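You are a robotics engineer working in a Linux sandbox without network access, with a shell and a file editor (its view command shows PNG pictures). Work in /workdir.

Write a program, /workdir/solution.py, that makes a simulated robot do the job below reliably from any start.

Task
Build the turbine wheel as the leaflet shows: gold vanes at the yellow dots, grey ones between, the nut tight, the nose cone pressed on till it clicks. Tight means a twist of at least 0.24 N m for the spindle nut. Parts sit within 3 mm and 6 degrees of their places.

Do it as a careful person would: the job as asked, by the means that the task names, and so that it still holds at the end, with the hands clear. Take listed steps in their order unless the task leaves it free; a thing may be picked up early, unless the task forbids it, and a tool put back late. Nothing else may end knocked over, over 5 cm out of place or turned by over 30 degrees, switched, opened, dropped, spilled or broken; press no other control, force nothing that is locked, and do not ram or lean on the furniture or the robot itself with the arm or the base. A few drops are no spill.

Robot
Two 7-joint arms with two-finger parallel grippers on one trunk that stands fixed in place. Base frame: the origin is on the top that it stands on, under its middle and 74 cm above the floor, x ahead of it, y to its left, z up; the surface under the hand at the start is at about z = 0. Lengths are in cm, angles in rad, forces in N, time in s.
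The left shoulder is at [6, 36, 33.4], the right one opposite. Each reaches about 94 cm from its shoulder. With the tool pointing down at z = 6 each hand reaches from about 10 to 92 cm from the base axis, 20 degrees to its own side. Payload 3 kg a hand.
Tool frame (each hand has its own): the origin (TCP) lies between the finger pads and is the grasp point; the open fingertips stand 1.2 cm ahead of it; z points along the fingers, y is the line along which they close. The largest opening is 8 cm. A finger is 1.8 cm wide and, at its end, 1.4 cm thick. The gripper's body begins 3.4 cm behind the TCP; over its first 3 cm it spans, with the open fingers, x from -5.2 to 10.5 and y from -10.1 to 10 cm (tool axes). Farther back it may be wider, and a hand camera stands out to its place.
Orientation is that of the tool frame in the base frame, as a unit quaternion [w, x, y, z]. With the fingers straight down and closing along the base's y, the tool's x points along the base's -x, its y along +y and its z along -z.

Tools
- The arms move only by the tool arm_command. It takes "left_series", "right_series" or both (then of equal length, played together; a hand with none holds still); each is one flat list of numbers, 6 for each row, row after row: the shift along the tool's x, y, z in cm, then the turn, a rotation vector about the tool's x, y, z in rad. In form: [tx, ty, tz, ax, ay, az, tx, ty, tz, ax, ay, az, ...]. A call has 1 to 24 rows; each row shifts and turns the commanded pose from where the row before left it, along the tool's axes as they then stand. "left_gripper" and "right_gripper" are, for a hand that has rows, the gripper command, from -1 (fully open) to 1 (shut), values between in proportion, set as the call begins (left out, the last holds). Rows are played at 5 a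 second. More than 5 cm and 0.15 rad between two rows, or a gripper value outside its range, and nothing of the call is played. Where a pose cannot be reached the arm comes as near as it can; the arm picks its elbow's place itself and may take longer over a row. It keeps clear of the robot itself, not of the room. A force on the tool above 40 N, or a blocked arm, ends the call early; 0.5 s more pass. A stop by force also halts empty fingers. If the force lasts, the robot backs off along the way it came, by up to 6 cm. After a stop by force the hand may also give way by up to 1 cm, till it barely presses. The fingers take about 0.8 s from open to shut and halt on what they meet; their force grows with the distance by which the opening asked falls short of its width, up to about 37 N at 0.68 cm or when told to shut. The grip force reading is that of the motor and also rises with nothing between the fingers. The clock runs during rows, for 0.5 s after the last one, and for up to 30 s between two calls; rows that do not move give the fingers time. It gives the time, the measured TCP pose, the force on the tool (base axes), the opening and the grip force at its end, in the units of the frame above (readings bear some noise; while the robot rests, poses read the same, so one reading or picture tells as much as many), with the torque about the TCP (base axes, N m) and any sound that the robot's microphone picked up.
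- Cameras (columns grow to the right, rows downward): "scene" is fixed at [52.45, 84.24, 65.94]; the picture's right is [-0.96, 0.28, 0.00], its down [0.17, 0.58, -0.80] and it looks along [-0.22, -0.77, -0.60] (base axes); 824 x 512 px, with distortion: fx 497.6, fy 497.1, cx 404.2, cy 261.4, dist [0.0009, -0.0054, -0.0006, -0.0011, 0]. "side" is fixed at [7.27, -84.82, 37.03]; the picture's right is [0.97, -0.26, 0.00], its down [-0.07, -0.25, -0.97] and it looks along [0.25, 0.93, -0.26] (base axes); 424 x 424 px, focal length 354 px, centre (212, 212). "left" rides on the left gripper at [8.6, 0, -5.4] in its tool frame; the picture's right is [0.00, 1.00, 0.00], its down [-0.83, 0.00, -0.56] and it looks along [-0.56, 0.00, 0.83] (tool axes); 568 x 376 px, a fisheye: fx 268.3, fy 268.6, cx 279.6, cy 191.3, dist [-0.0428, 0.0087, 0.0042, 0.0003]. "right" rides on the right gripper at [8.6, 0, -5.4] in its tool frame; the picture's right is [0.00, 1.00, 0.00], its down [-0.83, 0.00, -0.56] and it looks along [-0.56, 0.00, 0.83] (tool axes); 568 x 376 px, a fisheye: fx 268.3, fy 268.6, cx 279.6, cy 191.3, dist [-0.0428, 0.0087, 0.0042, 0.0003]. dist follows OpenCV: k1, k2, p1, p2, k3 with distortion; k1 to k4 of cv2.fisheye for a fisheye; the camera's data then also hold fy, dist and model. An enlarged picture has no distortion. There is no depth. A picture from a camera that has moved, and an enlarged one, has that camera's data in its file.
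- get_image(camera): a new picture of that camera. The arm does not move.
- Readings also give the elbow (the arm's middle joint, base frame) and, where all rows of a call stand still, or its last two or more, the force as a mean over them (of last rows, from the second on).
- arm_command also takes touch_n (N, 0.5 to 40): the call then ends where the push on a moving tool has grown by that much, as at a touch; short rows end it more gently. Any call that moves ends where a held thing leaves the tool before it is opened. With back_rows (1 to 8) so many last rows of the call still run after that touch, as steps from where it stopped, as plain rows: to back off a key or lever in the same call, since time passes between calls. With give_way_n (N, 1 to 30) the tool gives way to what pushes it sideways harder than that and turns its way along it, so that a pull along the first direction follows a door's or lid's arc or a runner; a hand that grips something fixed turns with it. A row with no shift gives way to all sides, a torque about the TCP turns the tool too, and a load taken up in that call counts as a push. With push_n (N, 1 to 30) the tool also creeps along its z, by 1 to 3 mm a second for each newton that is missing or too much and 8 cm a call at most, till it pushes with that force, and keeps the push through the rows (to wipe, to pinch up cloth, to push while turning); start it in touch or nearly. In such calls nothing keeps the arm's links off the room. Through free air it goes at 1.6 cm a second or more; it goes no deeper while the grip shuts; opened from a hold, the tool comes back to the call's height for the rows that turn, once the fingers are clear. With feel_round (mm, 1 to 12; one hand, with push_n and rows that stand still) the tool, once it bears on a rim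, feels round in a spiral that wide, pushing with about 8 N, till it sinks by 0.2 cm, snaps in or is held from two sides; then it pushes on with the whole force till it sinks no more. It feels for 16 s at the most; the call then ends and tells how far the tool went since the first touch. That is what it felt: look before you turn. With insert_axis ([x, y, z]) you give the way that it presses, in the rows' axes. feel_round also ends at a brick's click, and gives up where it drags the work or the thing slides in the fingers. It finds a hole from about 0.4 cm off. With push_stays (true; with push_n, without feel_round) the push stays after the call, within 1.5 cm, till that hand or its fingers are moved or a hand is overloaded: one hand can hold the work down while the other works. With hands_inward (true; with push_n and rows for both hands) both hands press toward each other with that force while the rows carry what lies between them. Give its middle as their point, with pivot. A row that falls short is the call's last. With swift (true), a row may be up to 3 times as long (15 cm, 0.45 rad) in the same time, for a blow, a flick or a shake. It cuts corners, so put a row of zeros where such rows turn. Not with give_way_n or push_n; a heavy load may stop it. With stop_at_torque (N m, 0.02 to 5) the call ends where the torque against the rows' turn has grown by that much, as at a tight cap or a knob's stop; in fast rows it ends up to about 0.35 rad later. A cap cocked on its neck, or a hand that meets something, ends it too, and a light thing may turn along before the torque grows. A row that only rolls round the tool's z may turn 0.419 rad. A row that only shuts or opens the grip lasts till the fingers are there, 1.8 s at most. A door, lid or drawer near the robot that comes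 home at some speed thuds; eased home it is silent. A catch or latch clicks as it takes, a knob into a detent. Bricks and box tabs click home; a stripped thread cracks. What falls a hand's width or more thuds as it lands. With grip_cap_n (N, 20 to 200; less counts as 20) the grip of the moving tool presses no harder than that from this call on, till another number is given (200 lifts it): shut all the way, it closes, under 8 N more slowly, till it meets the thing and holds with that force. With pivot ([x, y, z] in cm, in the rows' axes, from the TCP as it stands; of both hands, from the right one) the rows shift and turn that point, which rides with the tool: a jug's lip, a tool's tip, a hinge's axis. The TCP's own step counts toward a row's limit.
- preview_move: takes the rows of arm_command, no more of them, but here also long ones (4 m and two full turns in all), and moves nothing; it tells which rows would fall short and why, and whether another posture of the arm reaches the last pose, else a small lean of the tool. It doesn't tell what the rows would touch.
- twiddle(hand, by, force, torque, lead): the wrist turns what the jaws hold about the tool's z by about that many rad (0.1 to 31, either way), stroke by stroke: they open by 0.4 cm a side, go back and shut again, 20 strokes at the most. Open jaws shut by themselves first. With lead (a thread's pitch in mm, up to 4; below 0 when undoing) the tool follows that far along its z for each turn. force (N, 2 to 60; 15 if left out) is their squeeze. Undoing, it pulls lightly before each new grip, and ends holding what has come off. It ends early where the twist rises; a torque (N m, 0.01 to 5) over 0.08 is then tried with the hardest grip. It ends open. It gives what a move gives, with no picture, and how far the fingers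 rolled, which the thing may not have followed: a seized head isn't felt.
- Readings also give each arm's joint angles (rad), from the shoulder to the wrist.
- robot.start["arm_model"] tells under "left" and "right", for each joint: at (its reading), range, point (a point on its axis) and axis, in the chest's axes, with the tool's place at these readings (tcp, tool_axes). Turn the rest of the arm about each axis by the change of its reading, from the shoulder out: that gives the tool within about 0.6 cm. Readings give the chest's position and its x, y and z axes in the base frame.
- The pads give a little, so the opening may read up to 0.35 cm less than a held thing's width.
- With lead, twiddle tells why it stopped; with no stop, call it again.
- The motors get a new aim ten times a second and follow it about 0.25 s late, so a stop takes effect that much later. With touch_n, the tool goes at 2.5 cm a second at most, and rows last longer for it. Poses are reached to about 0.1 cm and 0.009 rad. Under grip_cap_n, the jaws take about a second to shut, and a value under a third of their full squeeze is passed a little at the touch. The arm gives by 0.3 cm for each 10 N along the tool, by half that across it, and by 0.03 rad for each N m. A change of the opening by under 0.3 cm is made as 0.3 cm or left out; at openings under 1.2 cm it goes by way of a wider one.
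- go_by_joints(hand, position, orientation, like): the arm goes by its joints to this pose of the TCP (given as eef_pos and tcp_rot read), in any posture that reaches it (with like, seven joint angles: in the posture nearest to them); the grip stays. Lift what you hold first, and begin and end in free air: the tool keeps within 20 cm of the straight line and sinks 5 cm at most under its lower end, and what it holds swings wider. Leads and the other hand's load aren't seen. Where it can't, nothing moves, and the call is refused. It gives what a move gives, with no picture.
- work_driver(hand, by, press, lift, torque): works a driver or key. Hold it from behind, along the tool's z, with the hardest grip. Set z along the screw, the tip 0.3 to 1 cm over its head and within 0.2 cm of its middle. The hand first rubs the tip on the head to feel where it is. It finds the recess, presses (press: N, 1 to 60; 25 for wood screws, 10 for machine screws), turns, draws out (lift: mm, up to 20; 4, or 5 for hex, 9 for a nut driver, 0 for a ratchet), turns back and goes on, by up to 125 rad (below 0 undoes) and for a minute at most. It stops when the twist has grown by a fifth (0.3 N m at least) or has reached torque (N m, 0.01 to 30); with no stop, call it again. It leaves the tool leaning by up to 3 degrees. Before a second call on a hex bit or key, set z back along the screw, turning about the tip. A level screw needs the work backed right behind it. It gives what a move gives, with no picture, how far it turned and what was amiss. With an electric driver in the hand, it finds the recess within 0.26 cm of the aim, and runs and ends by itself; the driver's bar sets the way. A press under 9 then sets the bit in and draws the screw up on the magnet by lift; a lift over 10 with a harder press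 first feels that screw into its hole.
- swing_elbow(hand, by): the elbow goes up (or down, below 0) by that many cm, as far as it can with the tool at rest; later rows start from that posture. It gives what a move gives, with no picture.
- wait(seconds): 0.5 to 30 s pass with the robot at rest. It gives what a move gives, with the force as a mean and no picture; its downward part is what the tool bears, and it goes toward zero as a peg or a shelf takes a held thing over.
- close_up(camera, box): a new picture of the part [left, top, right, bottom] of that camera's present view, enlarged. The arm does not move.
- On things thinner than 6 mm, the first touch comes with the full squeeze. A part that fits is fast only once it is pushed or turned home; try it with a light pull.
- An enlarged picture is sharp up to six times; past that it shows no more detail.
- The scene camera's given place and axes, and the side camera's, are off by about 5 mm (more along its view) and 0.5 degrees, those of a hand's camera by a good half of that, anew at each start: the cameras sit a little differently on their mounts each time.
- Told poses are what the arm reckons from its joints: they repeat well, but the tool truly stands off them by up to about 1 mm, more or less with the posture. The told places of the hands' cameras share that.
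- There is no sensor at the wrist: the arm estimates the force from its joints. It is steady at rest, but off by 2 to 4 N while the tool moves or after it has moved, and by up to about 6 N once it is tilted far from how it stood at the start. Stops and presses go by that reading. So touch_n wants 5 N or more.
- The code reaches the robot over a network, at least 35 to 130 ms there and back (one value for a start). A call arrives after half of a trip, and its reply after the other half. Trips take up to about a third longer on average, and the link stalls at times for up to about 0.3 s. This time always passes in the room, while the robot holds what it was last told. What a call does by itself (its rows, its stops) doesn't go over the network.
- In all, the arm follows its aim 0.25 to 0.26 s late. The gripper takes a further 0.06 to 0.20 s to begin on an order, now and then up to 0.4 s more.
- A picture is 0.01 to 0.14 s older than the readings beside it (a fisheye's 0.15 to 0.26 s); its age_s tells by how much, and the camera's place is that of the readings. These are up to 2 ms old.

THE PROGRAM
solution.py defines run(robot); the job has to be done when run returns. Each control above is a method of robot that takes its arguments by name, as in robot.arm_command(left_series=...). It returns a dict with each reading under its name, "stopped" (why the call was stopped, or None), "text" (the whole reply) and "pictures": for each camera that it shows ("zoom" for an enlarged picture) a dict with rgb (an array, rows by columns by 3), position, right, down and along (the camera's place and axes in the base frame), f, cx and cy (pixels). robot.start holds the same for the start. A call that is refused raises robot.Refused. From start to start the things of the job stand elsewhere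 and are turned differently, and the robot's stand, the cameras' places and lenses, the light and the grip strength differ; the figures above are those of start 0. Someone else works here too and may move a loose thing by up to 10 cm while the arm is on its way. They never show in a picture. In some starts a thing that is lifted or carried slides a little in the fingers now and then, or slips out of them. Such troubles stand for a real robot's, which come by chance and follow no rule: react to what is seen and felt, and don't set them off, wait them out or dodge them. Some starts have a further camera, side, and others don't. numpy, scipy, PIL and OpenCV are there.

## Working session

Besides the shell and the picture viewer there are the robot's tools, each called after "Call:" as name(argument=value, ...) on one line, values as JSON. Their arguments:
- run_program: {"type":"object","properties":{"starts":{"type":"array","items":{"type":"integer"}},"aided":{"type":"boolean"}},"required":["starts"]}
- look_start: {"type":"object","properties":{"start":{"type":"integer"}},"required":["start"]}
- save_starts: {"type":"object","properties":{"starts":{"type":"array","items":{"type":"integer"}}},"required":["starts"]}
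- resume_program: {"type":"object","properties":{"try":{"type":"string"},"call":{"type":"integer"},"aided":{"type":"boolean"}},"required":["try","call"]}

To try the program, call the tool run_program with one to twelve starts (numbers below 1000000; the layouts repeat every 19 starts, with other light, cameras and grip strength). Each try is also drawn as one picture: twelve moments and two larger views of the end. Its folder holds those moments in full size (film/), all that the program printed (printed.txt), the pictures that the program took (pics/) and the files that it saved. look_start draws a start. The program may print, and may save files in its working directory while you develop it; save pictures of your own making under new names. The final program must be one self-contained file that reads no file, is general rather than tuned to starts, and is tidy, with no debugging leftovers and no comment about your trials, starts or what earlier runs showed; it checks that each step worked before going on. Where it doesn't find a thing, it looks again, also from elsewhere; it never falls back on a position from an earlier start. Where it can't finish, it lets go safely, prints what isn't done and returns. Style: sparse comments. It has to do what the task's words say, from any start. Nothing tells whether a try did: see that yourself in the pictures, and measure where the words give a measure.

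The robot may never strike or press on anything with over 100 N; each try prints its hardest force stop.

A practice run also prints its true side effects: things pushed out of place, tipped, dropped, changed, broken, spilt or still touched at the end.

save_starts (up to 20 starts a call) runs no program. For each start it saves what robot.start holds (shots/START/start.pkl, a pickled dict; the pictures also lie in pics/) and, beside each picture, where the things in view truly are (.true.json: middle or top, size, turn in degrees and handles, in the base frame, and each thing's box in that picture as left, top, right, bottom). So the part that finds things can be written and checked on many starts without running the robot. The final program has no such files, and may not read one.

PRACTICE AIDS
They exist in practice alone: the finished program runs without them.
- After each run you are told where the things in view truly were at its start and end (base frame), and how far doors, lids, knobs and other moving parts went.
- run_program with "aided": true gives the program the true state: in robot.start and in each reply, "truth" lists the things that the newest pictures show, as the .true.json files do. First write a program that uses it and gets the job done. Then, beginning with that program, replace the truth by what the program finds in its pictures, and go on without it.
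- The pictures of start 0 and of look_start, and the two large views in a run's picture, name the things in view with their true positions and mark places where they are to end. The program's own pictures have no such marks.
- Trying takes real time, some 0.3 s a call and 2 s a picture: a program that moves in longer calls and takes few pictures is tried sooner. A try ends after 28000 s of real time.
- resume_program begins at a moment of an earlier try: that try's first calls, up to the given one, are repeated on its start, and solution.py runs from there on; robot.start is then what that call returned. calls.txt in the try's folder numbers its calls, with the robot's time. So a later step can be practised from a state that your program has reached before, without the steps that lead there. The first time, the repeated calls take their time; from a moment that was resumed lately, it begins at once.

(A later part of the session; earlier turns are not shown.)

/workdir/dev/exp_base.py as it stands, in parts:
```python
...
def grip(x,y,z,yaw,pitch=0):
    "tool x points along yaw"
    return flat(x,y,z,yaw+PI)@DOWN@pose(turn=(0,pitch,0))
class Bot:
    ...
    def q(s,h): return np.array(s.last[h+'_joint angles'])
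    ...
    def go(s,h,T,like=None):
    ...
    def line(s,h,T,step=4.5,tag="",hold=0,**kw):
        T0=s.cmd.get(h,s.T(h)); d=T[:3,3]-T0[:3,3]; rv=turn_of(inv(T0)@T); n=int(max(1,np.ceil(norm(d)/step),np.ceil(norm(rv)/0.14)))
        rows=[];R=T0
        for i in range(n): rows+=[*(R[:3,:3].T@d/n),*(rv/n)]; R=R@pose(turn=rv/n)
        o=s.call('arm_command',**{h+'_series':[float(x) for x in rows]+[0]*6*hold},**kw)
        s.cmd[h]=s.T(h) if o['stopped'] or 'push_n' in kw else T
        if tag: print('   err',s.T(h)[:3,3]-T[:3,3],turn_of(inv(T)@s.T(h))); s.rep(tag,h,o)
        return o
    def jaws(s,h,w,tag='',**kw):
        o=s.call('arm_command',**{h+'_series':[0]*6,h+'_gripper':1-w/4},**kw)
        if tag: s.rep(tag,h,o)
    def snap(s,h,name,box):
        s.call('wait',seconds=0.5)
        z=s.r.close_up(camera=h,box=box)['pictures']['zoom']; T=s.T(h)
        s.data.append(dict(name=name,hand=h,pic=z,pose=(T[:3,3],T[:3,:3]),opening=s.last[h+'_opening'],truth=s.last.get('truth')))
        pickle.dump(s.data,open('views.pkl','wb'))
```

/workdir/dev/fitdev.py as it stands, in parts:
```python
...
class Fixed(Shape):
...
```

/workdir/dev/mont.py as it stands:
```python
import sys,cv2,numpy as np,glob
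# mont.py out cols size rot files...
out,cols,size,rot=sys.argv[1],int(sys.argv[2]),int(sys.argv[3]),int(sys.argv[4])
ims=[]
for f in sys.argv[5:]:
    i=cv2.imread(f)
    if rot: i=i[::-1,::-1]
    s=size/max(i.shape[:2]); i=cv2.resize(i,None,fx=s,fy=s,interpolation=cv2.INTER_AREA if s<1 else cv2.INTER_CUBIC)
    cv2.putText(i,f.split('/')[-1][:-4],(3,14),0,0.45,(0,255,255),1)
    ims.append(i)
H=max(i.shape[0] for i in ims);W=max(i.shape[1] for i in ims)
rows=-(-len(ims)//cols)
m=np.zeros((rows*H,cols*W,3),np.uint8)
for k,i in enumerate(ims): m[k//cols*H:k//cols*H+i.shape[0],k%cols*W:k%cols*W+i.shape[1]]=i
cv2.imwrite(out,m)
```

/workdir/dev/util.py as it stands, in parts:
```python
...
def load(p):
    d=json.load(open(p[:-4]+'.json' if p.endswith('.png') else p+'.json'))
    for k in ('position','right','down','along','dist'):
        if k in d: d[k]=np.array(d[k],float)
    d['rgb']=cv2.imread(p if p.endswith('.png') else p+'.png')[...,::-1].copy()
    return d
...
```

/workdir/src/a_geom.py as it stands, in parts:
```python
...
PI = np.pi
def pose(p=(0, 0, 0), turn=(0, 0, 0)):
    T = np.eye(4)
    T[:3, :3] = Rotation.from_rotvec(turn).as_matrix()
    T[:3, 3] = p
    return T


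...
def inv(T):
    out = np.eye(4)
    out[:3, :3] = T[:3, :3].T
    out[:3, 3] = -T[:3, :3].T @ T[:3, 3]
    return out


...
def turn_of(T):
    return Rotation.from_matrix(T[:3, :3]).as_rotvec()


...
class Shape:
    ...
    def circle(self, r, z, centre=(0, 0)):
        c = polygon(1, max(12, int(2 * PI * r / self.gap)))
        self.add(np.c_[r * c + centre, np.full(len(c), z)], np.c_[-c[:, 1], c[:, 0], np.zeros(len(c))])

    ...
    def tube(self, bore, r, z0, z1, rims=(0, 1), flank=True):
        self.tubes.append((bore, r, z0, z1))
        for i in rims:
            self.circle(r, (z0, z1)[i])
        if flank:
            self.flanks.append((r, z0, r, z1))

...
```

Call:
resume_program(try="runs/008_start0", call=57, aided=true)

```text
start 0: the program crashed; ended at 116 s after 28 calls; force stops 0; side effects: none; picture: runs/009_start0/film.png
truly, at the start (base frame, cm): brass sleeve middle [45.7, 44.4, 0.8], turned -49.0 degrees; turbine disc middle [47.7, 18.6, 2.1], turned 90.0 degrees; gold turbine vane middle [23.7, 4.4, 1.1], turned 67.0 degrees; grey turbine vane middle [24.1, 18.2, 1.1], turned 117.0 degrees; gold turbine vane middle [30.2, 15.6, 1.1], turned 81.0 degrees; grey turbine vane middle [36.1, 14.3, 1.1], turned 101.0 degrees; gold turbine vane middle [35.0, 28.6, 1.1], turned 54.0 degrees; grey turbine vane middle [11.5, 15.5, 1.1], turned 126.0 degrees; gold turbine vane middle [18.1, -10.5, 1.1], turned -117.0 degrees; grey turbine vane middle [25.9, -5.8, 1.1], turned -109.0 degrees; gold turbine vane middle [47.4, -5.1, 1.1], turned -127.0 degrees; grey turbine vane middle [33.4, -13.5, 1.1], turned -56.0 degrees; gold turbine vane middle [30.4, -24.6, 1.1], turned -128.0 degrees; grey turbine vane middle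 [37.2, -29.1, 1.1], turned -86.0 degrees; cover plate middle [47.4, -20.4, 1.0], turned -8.0 degrees; thick washer middle [13.0, -18.9, 0.5], turned -145.0 degrees
truly, at the end (base frame, cm): turbine disc middle [37.5, 0.0, 7.7], turned 90.0 degrees; gold turbine vane middle [23.7, 4.4, 1.1], turned 67.0 degrees; grey turbine vane middle [24.1, 18.2, 1.1], turned 117.0 degrees; gold turbine vane middle [30.2, 15.6, 1.1], turned 81.0 degrees; grey turbine vane middle [36.1, 14.3, 1.1], turned 101.0 degrees; gold turbine vane middle [37.5, 6.8, 6.9], turned 90.0 degrees; grey turbine vane middle [11.5, 15.5, 1.1], turned 126.0 degrees; gold turbine vane middle [18.1, -10.5, 1.1], turned -117.0 degrees; grey turbine vane middle [25.9, -5.8, 1.1], turned -109.0 degrees; gold turbine vane middle [47.4, -5.1, 1.1], turned -127.0 degrees; grey turbine vane middle [33.4, -13.5, 1.1], turned -56.0 degrees; gold turbine vane middle [30.4, -24.6, 1.1], turned -128.0 degrees; grey turbine vane middle [37.2, -29.1, 1.1], turned -86.0 degrees; cover plate middle [37.5, -0.1, 9.1], turned -8.0 degrees; thick washer middle [13.0, -18.9, 0.5], turned -145.0 degrees; spindle nut middle [27.6, -33.2, 0.7], turned 70.0 degrees
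  ] None
go 3.3 s dq [ 0.188  0.004 -0.19  -0.001 -0.005 -0.002  0.001] err [ 0.07  0.03 -0.04] [ 0.001  0.002 -0.003] None
go 6.5 s dq [-0.206 -0.     0.208  0.     0.012  0.001 -0.007] err [0.   0.02 0.03] [ 0.004  0.    -0.   ] None
   err [0.02 0.04 0.  ] [ 0.004  0.    -0.   ]
down [ 47.42 -20.31   1.8 ] F [0.9, -1.4, 0.5] M [0.15, 0.26, 0.21] op 7.0 0.0 {'stopped': None, 'time': 94.4}
shut [ 47.39 -20.36   1.8 ] F [0.8, -0.5, 0.8] M [0.1, 0.26, 0.13] op 4.73 37.1 {'stopped': None, 'time': 96.1}
   err [-0.05  0.02 -0.01] [ 0.004  0.    -0.   ]
up [ 47.35 -20.33  17.99] F [1.5, -0.7, -2.3] M [0.09, 0.31, -0.1] op 4.73 36.9 {'stopped': None, 'time': 97.5}
go 1.8 s dq [-0.016  0.001  0.019 -0.001 -0.005  0.003  0.004] err [-0.02  0.03  0.01] [ 0.004  0.    -0.   ] None
   err [ 0.01 -0.03 -0.02] [ 0.004  0.    -0.   ]
lower [37.51 -0.01 11.98] F [1.4, 0.1, -1.1] M [0.04, 0.25, 0.21] op 4.73 36.6 {'stopped': None, 'time': 103.4}
   err [ 0.04  0.   -0.02] [ 0.004  0.    -0.   ]
lower [37.54  0.02 10.33] F [0.9, -1.4, -0.7] M [0.12, 0.22, 0.14] op 4.73 37.3 {'stopped': None, 'time': 106.3}
open [37.55  0.01 10.33] F [1.5, -2.3, 0.2] M [0.24, 0.3, 0.07] op 7.04 0.1 {'stopped': None, 'time': 108.7}
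   err [-0.04 -0.04 -0.04] [ 0.002 -0.002 -0.   ]
up [37.46 -0.02 17.96] F [1.3, -1.2, 0.6] M [0.16, 0.26, 0.06] op 7.04 0.1 {'stopped': None, 'time': 109.7}
go 3.0 s dq [ 0.004  0.001 -0.005 -0.    -0.002  0.001 -0.003] err [ 0.   -0.01  0.  ] [-0.004  0.    -0.004] None
go 2.6 s dq [ 0.011  0.002 -0.01  -0.    -0.007  0.001  0.006] err [-0.05 -0.04 -0.04] [-0.002  0.002  0.002] None
Traceback (most recent call last):
  File "solution.py", line 273, in run
    b.go(h,grip(35,20,25,PI));b.go(h,grip(13,-18.9,18,0)); b.jaws(h,6)
                              ~~~~^^^^^^^^^^^^^^^^^^^^^^^
  File "solution.py", line 239, in go
    o=s.call('go_by_joints',hand=h,position=T[:3,3].tolist(),orientation=[w,x,y,z],like=like.tolist())
  File "solution.py", line 230, in call
    o=getattr(s.r,n)(**kw); s.last.update(o); return o
Refused: it found no way there; nothing moved
```

```bash
cd /workdir; tail -2 runs/009_start0/calls.txt; head -1 runs/009_start0/printed.txt | cut -c1-700
cat > dev/f4.py <<'EOF'
__name__='x'
exec(open('/workdir/dev/f2.py').read())
D=pickle.load(open('/workdir/runs/009_start0/views.pkl','rb'))
@cached
def ring(x):
    s=Fixed(6); s.tube(x['b'],x['r'],0,x['h']); s.circle(x['b'],x['h']-x['c']); s.circle(x['b'],x['c']); return s
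c=go([d for d in D if d['name']=='nut'],ring,dict(x=27.6,y=-33.2,b=0.6,r=1.8,h=1.4,c=0.1),Ls=(8,6,4,3))
cv2.imwrite('/workdir/dev/nut.png',c[1])
EOF
python3 dev/f4.py
cat src/a_geom.py src/c_arm.py dev/exp_base.py > solution.py; cat >> solution.py <<'EOF'
def run(robot):
    b=Bot(robot); h='left'; S=(37.5,0.02)
    HAND=[190,215,370,376]
    b.go(h,grip(13,-18.9,18,1.0)); b.jaws(h,6)
    b.line(h,grip(13,-18.9,7,1.0),2,'down'); b.snap(h,'washer',[220,130,340,250])
    b.line(h,grip(13,-18.9,1.35,1.0),2,'down'); b.jaws(h,0,'shut')
    b.line(h,grip(13,-18.9,18,1.0),tag='up'); b.snap(h,'washer',HAND)
    b.go(h,grip(*S,18,PI/2)); b.snap(h,'washer',[160,100,400,376])
    b.line(h,grip(*S,11.3,PI/2),0.5,'lower',touch_n=6); b.snap(h,'washer',HAND)
    b.jaws(h,6,'open'); b.line(h,grip(*S,18,PI/2),tag='up'); b.snap(h,'washer_on',[200,110,360,270])
    print([t for t in b.last['truth'] if t['centre'][2]>4])
    b.go(h,grip(30,55,30,PI)); h='right'
    b.go(h,grip(38,-33.2,12,PI)); b.jaws(h,5.5); b.line(h,grip(33,-33.2,6,PI,0.3),tag='a');  N=grip(27.6,-33.2,1.45,PI,0.0)
    b.go(h,grip(30,-33.2,4,PI,0.2)); b.go(h,grip(27.6,-33.2,3.5,PI)); b.line(h,N,1,'down'); b.jaws(h,0,'shut'); b.snap(h,'nut',HAND)
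    b.line(h,grip(27.6,-33.2,3.5,PI),1,'up'); b.go(h,grip(38,-33.2,18,PI))
    b.go(h,grip(*S,18,PI));b.snap(h,'nut',[160,100,400,376])
    b.line(h,grip(*S,15.5,PI),2,'lower');b.line(h,grip(*S,13,PI),0.2,'lower',touch_n=5); b.snap(h,'nut',HAND)
EOF
```

```text
83 113.7 s go_by_joints
84 116.3 s go_by_joints
[{'name': 'turbine disc', 'centre': [37.5, 0.0, 7.7], 'size': [11.2, 11.2, 4.1], 'yaw': 90.0, 'tilt': 0, 'foot_top_z': [5.6, 9.7]}, {'name': 'gold turbine vane', 'centre': [37.5, 6.8, 6.8], 'size': [5.5, 2.6, 2.2], 'yaw': 90.0, 'tilt': 6, 'foot_top_z': [5.5, 8.2]}]
median res per view [  nan 0.185]
{'x': (27.677, 0.09), 'y': (-33.176, 0.047), 'b': (0.631, 0.037), 'r': (1.781, 0.017), 'h': (1.483, 0.036), 'c': (0.083, 0.036)}
numpy/_core/fromnumeric.py:3860: RuntimeWarning: Mean of empty slice.
  return _methods._mean(a, axis=axis, dtype=dtype,
numpy/_core/_methods.py:144: RuntimeWarning: invalid value encountered in scalar divide
  ret = ret.dtype.type(ret / rcount)
```

Call:
resume_program(try="runs/009_start0", call=84, aided=true)

```text
start 0: the program crashed; ended at 116 s after 1 calls; force stops 0; side effects: none; picture: runs/010_start0/film.png
truly, at the start (base frame, cm): brass sleeve middle [45.7, 44.4, 0.8], turned -49.0 degrees; turbine disc middle [47.7, 18.6, 2.1], turned 90.0 degrees; gold turbine vane middle [23.7, 4.4, 1.1], turned 67.0 degrees; grey turbine vane middle [24.1, 18.2, 1.1], turned 117.0 degrees; gold turbine vane middle [30.2, 15.6, 1.1], turned 81.0 degrees; grey turbine vane middle [36.1, 14.3, 1.1], turned 101.0 degrees; gold turbine vane middle [35.0, 28.6, 1.1], turned 54.0 degrees; grey turbine vane middle [11.5, 15.5, 1.1], turned 126.0 degrees; gold turbine vane middle [18.1, -10.5, 1.1], turned -117.0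 degrees; grey turbine vane middle [25.9, -5.8, 1.1], turned -109.0 degrees; gold turbine vane middle [47.4, -5.1, 1.1], turned -127.0 degrees; grey turbine vane middle [33.4, -13.5, 1.1], turned -56.0 degrees; gold turbine vane middle [30.4, -24.6, 1.1], turned -128.0 degrees; grey turbine vane middle [37.2, -29.1, 1.1], turned -86.0 degrees; cover plate middle [47.4, -20.4, 1.0], turned -8.0 degrees; thick washer middle [13.0, -18.9, 0.5], turned -145.0 degrees
truly, at the end (base frame, cm): turbine disc middle [37.5, 0.0, 7.7], turned 90.0 degrees; gold turbine vane middle [23.7, 4.4, 1.1], turned 67.0 degrees; grey turbine vane middle [24.1, 18.2, 1.1], turned 117.0 degrees; gold turbine vane middle [30.2, 15.6, 1.1], turned 81.0 degrees; grey turbine vane middle [36.1, 14.3, 1.1], turned 101.0 degrees; gold turbine vane middle [37.5, 6.8, 6.9], turned 90.0 degrees; grey turbine vane middle [11.5, 15.5, 1.1], turned 126.0 degrees; gold turbine vane middle [18.1, -10.5, 1.1], turned -117.0 degrees; grey turbine vane middle [25.9, -5.8, 1.1], turned -109.0 degrees; gold turbine vane middle [47.4, -5.1, 1.1], turned -127.0 degrees; grey turbine vane middle [33.4, -13.5, 1.1], turned -56.0 degrees; gold turbine vane middle [30.4, -24.6, 1.1], turned -128.0 degrees; grey turbine vane middle [37.2, -29.1, 1.1], turned -86.0 degrees; cover plate middle [37.5, -0.1, 9.1], turned -8.0 degrees; thick washer middle [13.0, -18.9, 0.5], turned -145.0 degrees; spindle nut middle [27.6, -33.2, 0.7], turned 70.0 degrees
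Traceback (most recent call last):
  File "solution.py", line 262, in run
    b.go(h,grip(13,-18.9,18,1.0)); b.jaws(h,6)
    ~~~~^^^^^^^^^^^^^^^^^^^^^^^^^
  File "solution.py", line 239, in go
    o=s.call('go_by_joints',hand=h,position=T[:3,3].tolist(),orientation=[w,x,y,z],like=like.tolist())
  File "solution.py", line 230, in call
    o=getattr(s.r,n)(**kw); s.last.update(o); return o
Refused: it found no way there; nothing moved
```

```bash
cd /workdir; cat >> dev/exp_base.py <<'EOF'
def preview(b,h,Ts,n=8):
    rows=[]; A=b.T(h)
    for T in Ts:
        d=T[:3,3]-A[:3,3]; rv=turn_of(inv(A)@T); R=A
        for i in range(n): rows+=[*(R[:3,:3].T@d/n),*(rv/n)]; R=R@pose(turn=rv/n)
        A=T
    o=b.r.preview_move(**{h+'_series':[float(x) for x in rows]})
    return o
EOF
cat src/a_geom.py src/c_arm.py dev/exp_base.py > solution.py; cat >> solution.py <<'EOF'
def run(robot):
    b=Bot(robot); h='left'
    print(b.q('left'),b.q('right'))
    for y in (1.0,2.0,PI):
      for z in (18,3):
        o=preview(b,h,[grip(30,-18.9,z,max(y,1.6)),grip(13,-18.9,z,y)],10); print(y,z,o['text'],list(o))
    o=preview(b,h,[grip(30,0,5,PI/2),grip(0,0,5,PI/2)],10); print(o['text'])
    o=preview(b,h,[grip(30,0,25,PI/2),grip(0,0,25,PI/2)],10); print(o['text'])
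    o=preview(b,h,[grip(36,36,5,PI),grip(16,36,5,PI)],10); print(o['text'])
    o=preview(b,h,[grip(36,36,3,PI,0.75),grip(16,36,3,PI,0.75)],10); print(o['text'])
    b.go(h,grip(35,10,25,0.3,-0.7)); b.snap(h,'mast',[160,60,400,376])
    b.go(h,grip(25,25,25,1.2,-0.8)); b.snap(h,'mast',[100,20,468,376])
EOF
```

```text
(no output)
```

Call:
resume_program(try="runs/009_start0", call=84)

```text
start 0: the program crashed; ended at 123 s after 14 calls; force stops 0; side effects: none; picture: runs/011_start0/film.png
truly, at the start (base frame, cm): brass sleeve middle [45.7, 44.4, 0.8], turned -49.0 degrees; turbine disc middle [47.7, 18.6, 2.1], turned 90.0 degrees; gold turbine vane middle [23.7, 4.4, 1.1], turned 67.0 degrees; grey turbine vane middle [24.1, 18.2, 1.1], turned 117.0 degrees; gold turbine vane middle [30.2, 15.6, 1.1], turned 81.0 degrees; grey turbine vane middle [36.1, 14.3, 1.1], turned 101.0 degrees; gold turbine vane middle [35.0, 28.6, 1.1], turned 54.0 degrees; grey turbine vane middle [11.5, 15.5, 1.1], turned 126.0 degrees; gold turbine vane middle [18.1, -10.5, 1.1], turned -117.0 degrees; grey turbine vane middle [25.9, -5.8, 1.1], turned -109.0 degrees; gold turbine vane middle [47.4, -5.1, 1.1], turned -127.0 degrees; grey turbine vane middle [33.4, -13.5, 1.1], turned -56.0 degrees; gold turbine vane middle [30.4, -24.6, 1.1], turned -128.0 degrees; grey turbine vane middle [37.2, -29.1, 1.1], turned -86.0 degrees; cover plate middle [47.4, -20.4, 1.0], turned -8.0 degrees; thick washer middle [13.0, -18.9, 0.5], turned -145.0 degrees
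truly, at the end (base frame, cm): turbine disc middle [37.5, 0.0, 7.7], turned 90.0 degrees; gold turbine vane middle [23.7, 4.4, 1.1], turned 67.0 degrees; grey turbine vane middle [24.1, 18.2, 1.1], turned 117.0 degrees; gold turbine vane middle [30.2, 15.6, 1.1], turned 81.0 degrees; grey turbine vane middle [36.1, 14.3, 1.1], turned 101.0 degrees; gold turbine vane middle [37.5, 6.8, 6.9], turned 90.0 degrees; grey turbine vane middle [11.5, 15.5, 1.1], turned 126.0 degrees; gold turbine vane middle [18.1, -10.5, 1.1], turned -117.0 degrees; grey turbine vane middle [25.9, -5.8, 1.1], turned -109.0 degrees; gold turbine vane middle [47.4, -5.1, 1.1], turned -127.0 degrees; grey turbine vane middle [33.4, -13.5, 1.1], turned -56.0 degrees; gold turbine vane middle [30.4, -24.6, 1.1], turned -128.0 degrees; grey turbine vane middle [37.2, -29.1, 1.1], turned -86.0 degrees; cover plate middle [37.5, -0.1, 9.1], turned -8.0 degrees; thick washer middle [13.0, -18.9, 0.5], turned -145.0 degrees; spindle nut middle [27.6, -33.2, 0.7], turned 70.0 degrees
0] rad about the base axes) ['stopped', 'text', 'left hand would fall short', 'pictures']
2.0 3 every row is in reach ['stopped', 'text', 'every row is in reach', 'pictures']
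3.141592653589793 18 left hand would fall short: row 19, 20 (row 19: the arm would meet the other arm; short by 1.1 cm and 0.0 rad; no clear posture reaches the last pose from here; it does with the tool turned by [0.0, 0.262, 0.0] rad about the base axes) ['stopped', 'text', 'left hand would fall short', 'pictures']
3.141592653589793 3 left hand would fall short: row 19, 20 (row 19: the arm would meet the robot's body; short by 0.5 cm and 0.0 rad; no clear posture reaches the last pose from here; it does with the tool turned by [-0.192, 0.192, 0.0] rad about the base axes) ['stopped', 'text', 'left hand would fall short', 'pictures']
left hand would fall short: row 16, 17, 18, 19, 20 (row 16: the arm would meet the robot's body; short by 1.3 cm and 0.0 rad; no clear posture reaches the last pose from here)
left hand would fall short: row 18, 19, 20 (row 18: the arm would meet the robot's body; short by 1.6 cm and 0.0 rad; no clear posture reaches the last pose from here)
left hand would fall short: row 15, 16, 17, 18, 19, 20 (row 15: joint 4 at its end (1 is at the shoulder); short by 1.8 cm and 0.0 rad; no clear posture reaches the last pose from here)
left hand would fall short: row 19, 20 (row 19: the arm would meet the robot's body; short by 1.7 cm and 0.0 rad; no clear posture reaches the last pose from here)
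go 5.6 s dq [ 0.08  -0.001 -0.078  0.005 -0.003 -0.007  0.006] err [-0.02 -0.04  0.  ] [-0.004  0.004 -0.004] None
Traceback (most recent call last):
  File "solution.py", line 278, in run
    b.go(h,grip(25,25,25,1.2,-0.8)); b.snap(h,'mast',[100,20,468,376])
    ~~~~^^^^^^^^^^^^^^^^^^^^^^^^^^^
  File "solution.py", line 239, in go
    o=s.call('go_by_joints',hand=h,position=T[:3,3].tolist(),orientation=[w,x,y,z],like=like.tolist())
  File "solution.py", line 230, in call
    o=getattr(s.r,n)(**kw); s.last.update(o); return o
Refused: it found no way there; nothing moved
```

```bash
cd /workdir; head -4 runs/011_start0/printed.txt | cut -c1-330; python3 dev/mont.py dev/a.png 4 440 0 $(ls runs/008_start0/pics/*zoom.png | tail -6 | sed -n '1,2p;5,6p') $(ls runs/009_start0/pics/*zoom.png | tail -6 | sed -n '2,3p;6p') $(ls runs/011_start0/pics/*zoom.png | tail -1)
```

```text
[ 0.508 -0.572 -0.002  2.852 -0.002  0.864  0.506] [-0.576 -0.651 -0.005  2.634 -0.003  1.162 -0.581]
1.0 18 left hand would fall short: row 19, 20 (row 19: the arm would meet the other arm; short by 1.0 cm and 0.035 rad; no clear posture reaches the last pose from here; it does with the tool turned by [-0.262, -0.052, 0.0] rad about the base axes) ['stopped', 'text', 'left hand would fall short', 'pictures']
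1.0 3 every row is in reach ['stopped', 'text', 'every row is in reach', 'pictures']
2.0 18 left hand would fall short: row 19, 20 (row 19: the arm would meet the other arm; short by 1.1 cm and 0.0 rad; no clear posture reaches the last pose from here; it does with the tool turned by [-0.105, 0.244, 0.0] rad about the base axes) ['stopped', 'text', 'left hand would fall short', 'pictures']
```

View /workdir/dev/a.png

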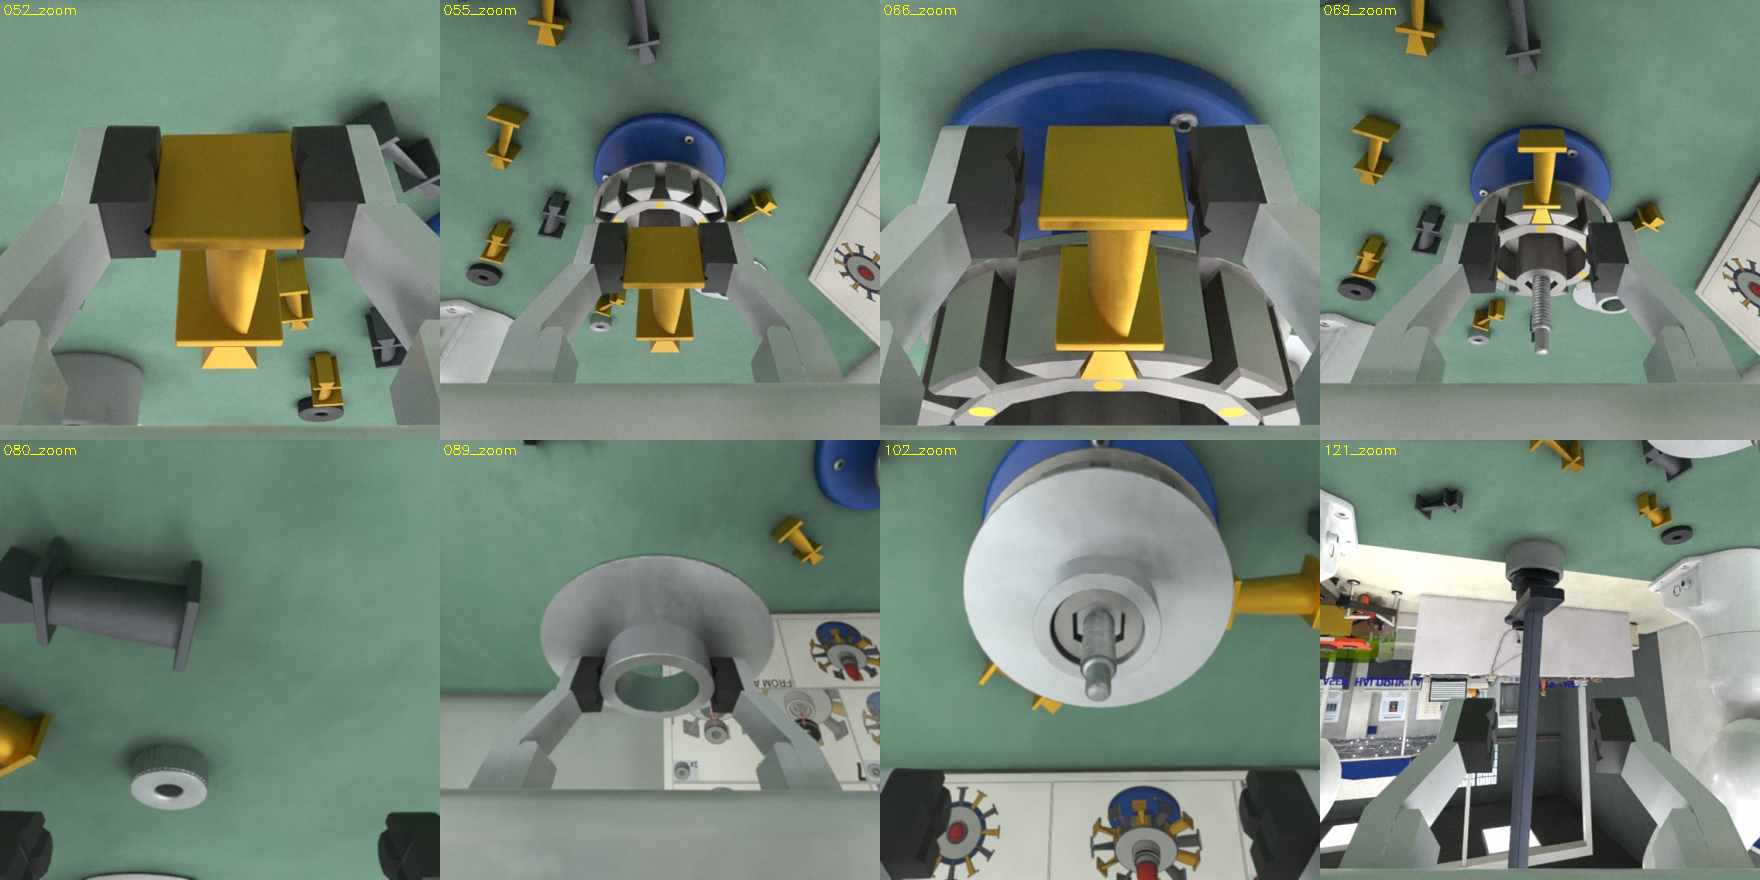

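```bash
cd /workdir; cat src/a_geom.py src/c_arm.py dev/exp_base.py > solution.py; cat >> solution.py <<'EOF'
import re
def probe(b,h,c,az,yawrel,pitch,z,r0=26,r1=4,log=[]):
    u=np.array([np.cos(az),np.sin(az)])
    G=lambda r,z: grip(*(np.array(c)+r*u),z,az+yawrel,pitch)
    try:
        import io,contextlib
        with contextlib.redirect_stdout(io.StringIO()):
            b.go(h,G(r0,max(z,20)+0))
    except Exception as e: print(h,c,round(np.degrees(az)),yawrel,pitch,z,'nogo',str(e)[:30]); return
    A=b.T(h); R=A[:3,:3]; rows=[*(R.T@(G(r0,z)[:3,3]-A[:3,3])),0,0,0]; st=(r0-r1)/22
    for i in range(22): rows+=[*(R.T@np.r_[-st*u,0]),0,0,0]
    t=b.r.preview_move(**{h+'_series':[float(x) for x in rows]})['text']
    m=re.search(r'\(row (\d+): (.*?); short by ([\d.]+) cm',t)
    if m:
        r=r0-st*(int(m[1])-1)+float(m[3]); print(h,c,round(np.degrees(az)),round(yawrel,2),pitch,z,'-> r %.1f'%r,'row',m[1],m[3],m[2][-16:]); log.append((h,G(r,z),b.q('left'),b.q('right'),m[2]))
    else: print(h,c,round(np.degrees(az)),yawrel,pitch,z,t)
    pickle.dump(log,open('probes.pkl','wb'))
def run(robot):
    b=Bot(robot); L=(6,36); d=np.radians
    b.go('right',grip(30,-62,35,PI-0.8))
    for az in (-70,-35,0,35,70,100):
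        probe(b,'left',L,d(az),PI,0.75,1.6,30,8)
    for az in (70,0,-60):
        probe(b,'left',L,d(az),PI,0.9,1.6,30,8)
        probe(b,'left',L,d(az),0,-0.55,1.6,30,8)
    for az in (0,45,80):
        for z in (1.5,12,25): probe(b,'left',(0,0),d(az) if az<80 else d(20),0,0,z,38,8) if az==0 else probe(b,'left',(0,0),d(-az/2),0,0,z,30,8)
    b.go('left',grip(36,36,30,PI)); b.go('left',grip(30,62,35,PI+0.8)); b.go('right',grip(40,-10,30,PI))
    for az in (-70,-45,-20):
        for yr,p in ((0,0),(PI,0),(PI/2,0),(PI,0.75)): probe(b,'right',L,d(az),yr,p,1.5,28,6)
EOF
```

```text
(no output)
```

Call:
run_program(starts=[0], aided=true)

```text
start 0: the program ran to its end; ended at 124 s after 69 calls; force stops 0; side effects: none; picture: runs/012_start0/film.png
truly, at the start (base frame, cm): brass sleeve middle [45.7, 44.4, 0.8], turned -49.0 degrees; turbine disc middle [47.7, 18.6, 2.1], turned 90.0 degrees; gold turbine vane middle [23.7, 4.4, 1.1], turned 67.0 degrees; grey turbine vane middle [24.1, 18.2, 1.1], turned 117.0 degrees; gold turbine vane middle [30.2, 15.6, 1.1], turned 81.0 degrees; grey turbine vane middle [36.1, 14.3, 1.1], turned 101.0 degrees; gold turbine vane middle [35.0, 28.6, 1.1], turned 54.0 degrees; grey turbine vane middle [11.5, 15.5, 1.1], turned 126.0 degrees; gold turbine vane middle [18.1, -10.5, 1.1], turned -117.0 degrees; grey turbine vane middle [25.9, -5.8, 1.1], turned -109.0 degrees; gold turbine vane middle [47.4, -5.1, 1.1], turned -127.0 degrees; grey turbine vane middle [33.4, -13.5, 1.1], turned -56.0 degrees; gold turbine vane middle [30.4, -24.6, 1.1], turned -128.0 degrees; grey turbine vane middle [37.2, -29.1, 1.1], turned -86.0 degrees; cover plate middle [47.4, -20.4, 1.0], turned -8.0 degrees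; thick washer middle [13.0, -18.9, 0.5], turned -145.0 degrees
truly, at the end (base frame, cm): brass sleeve middle [45.7, 44.4, 0.8], turned -49.0 degrees; turbine disc middle [47.7, 18.6, 2.1], turned 90.0 degrees; gold turbine vane middle [23.7, 4.4, 1.1], turned 67.0 degrees; grey turbine vane middle [24.1, 18.2, 1.1], turned 117.0 degrees; gold turbine vane middle [30.2, 15.6, 1.1], turned 81.0 degrees; grey turbine vane middle [36.1, 14.3, 1.1], turned 101.0 degrees; gold turbine vane middle [35.0, 28.6, 1.1], turned 54.0 degrees; grey turbine vane middle [11.5, 15.5, 1.1], turned 126.0 degrees; gold turbine vane middle [18.1, -10.5, 1.1], turned -117.0 degrees; grey turbine vane middle [25.9, -5.8, 1.1], turned -109.0 degrees; gold turbine vane middle [47.4, -5.1, 1.1], turned -127.0 degrees; grey turbine vane middle [33.4, -13.5, 1.1], turned -56.0 degrees; gold turbine vane middle [30.4, -24.6, 1.1], turned -128.0 degrees; grey turbine vane middle [37.2, -29.1, 1.1], turned -86.0 degrees; cover plate middle [47.4, -20.4, 1.0], turned -8.0 degrees; thick washer middle [13.0, -18.9, 0.5], turned -145.0 degrees
2 -0.007 -0.001 -0.003 -0.001 -0.001] err [-0.02 -0.08  0.03] [-0.002  0.001 -0.003] None
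left (6, 36) -70 3.14 0.75 1.6 -> r 14.1 row 18 1.1 the robot's body
left (6, 36) -35 3.14 0.75 1.6 -> r 14.1 row 18 1.1 the robot's body
left (6, 36) 0 3.14 0.75 1.6 -> r 13.9 row 18 0.9 the robot's body
left (6, 36) 35 3.14 0.75 1.6 -> r 13.2 row 19 1.2 the robot's body
left (6, 36) 70 3.14 0.75 1.6 -> r 12.7 row 19 0.7 the robot's body
left (6, 36) 100 3.14 0.75 1.6 -> r 12.6 row 19 0.6 the robot's body
left (6, 36) 70 3.14 0.9 1.6 -> r 11.4 row 20 0.4 the robot's body
left (6, 36) 70 0 -0.55 1.6 -> r 14.0 row 18 1.0 at the shoulder)
left (6, 36) 0 3.14 0.9 1.6 -> r 12.3 row 20 1.3 the robot's body
left (6, 36) 0 0 -0.55 1.6 -> r 14.0 row 18 1.0 at the shoulder)
left (6, 36) -60 3.14 0.9 1.6 -> r 12.5 row 19 0.5 the robot's body
left (6, 36) -60 0 -0.55 1.6 -> r 13.9 row 18 0.9 at the shoulder)
left (0, 0) 0 0 0 1.5 -> r 8.4 row 23 0.4 the robot's body
left (0, 0) 0 0 0 12 every row is in reach
left (0, 0) 0 0 0 25 every row is in reach
left (0, 0) -22 0 0 1.5 -> r 8.6 row 23 0.6 the robot's body
left (0, 0) -22 0 0 12 every row is in reach
left (0, 0) -22 0 0 25 every row is in reach
left (0, 0) -40 0 0 1.5 -> r 8.5 row 23 0.5 the robot's body
left (0, 0) -40 0 0 12 every row is in reach
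left (0, 0) -40 0 0 25 nogo it found no way there; nothing
go 4.3 s dq [-0.003  0.002  0.002 -0.001  0.002 -0.003 -0.   ] err [0.03 0.04 0.  ] [-0.    -0.002 -0.002] None
go 2.1 s dq [ 0.003  0.002 -0.003 -0.004  0.001  0.004  0.004] err [ 0.   -0.01  0.04] [ 0.003  0.003 -0.004] None
go 3.2 s dq [-0.024 -0.     0.025  0.001  0.004 -0.     0.001] err [-0.02  0.03  0.  ] [ 0.004 -0.004  0.004] None
right (6, 36) -70 0 0 1.5 -> r 15.6 row 14 0.6 the robot's body
right (6, 36) -70 3.14 0 1.5 -> r 21.4 row 8 0.4 the robot's body
right (6, 36) -70 1.57 0 1.5 -> r 20.4 row 9 0.4 the robot's body
right (6, 36) -70 3.14 0.75 1.5 -> r 14.1 row 16 1.1 the robot's body
right (6, 36) -45 0 0 1.5 -> r 15.7 row 14 0.7 et the other arm
right (6, 36) -45 3.14 0 1.5 -> r 21.5 row 8 0.5 the robot's body
right (6, 36) -45 1.57 0 1.5 -> r 20.6 row 9 0.6 the robot's body
right (6, 36) -45 3.14 0.75 1.5 -> r 14.1 row 16 1.1 the robot's body
right (6, 36) -20 0 0 1.5 -> r 15.6 row 14 0.6 the robot's body
right (6, 36) -20 3.14 0 1.5 -> r 21.4 row 8 0.4 the robot's body
right (6, 36) -20 1.57 0 1.5 -> r 20.4 row 9 0.4 the robot's body
right (6, 36) -20 3.14 0.75 1.5 -> r 14.0 row 16 1.0 the robot's body
```

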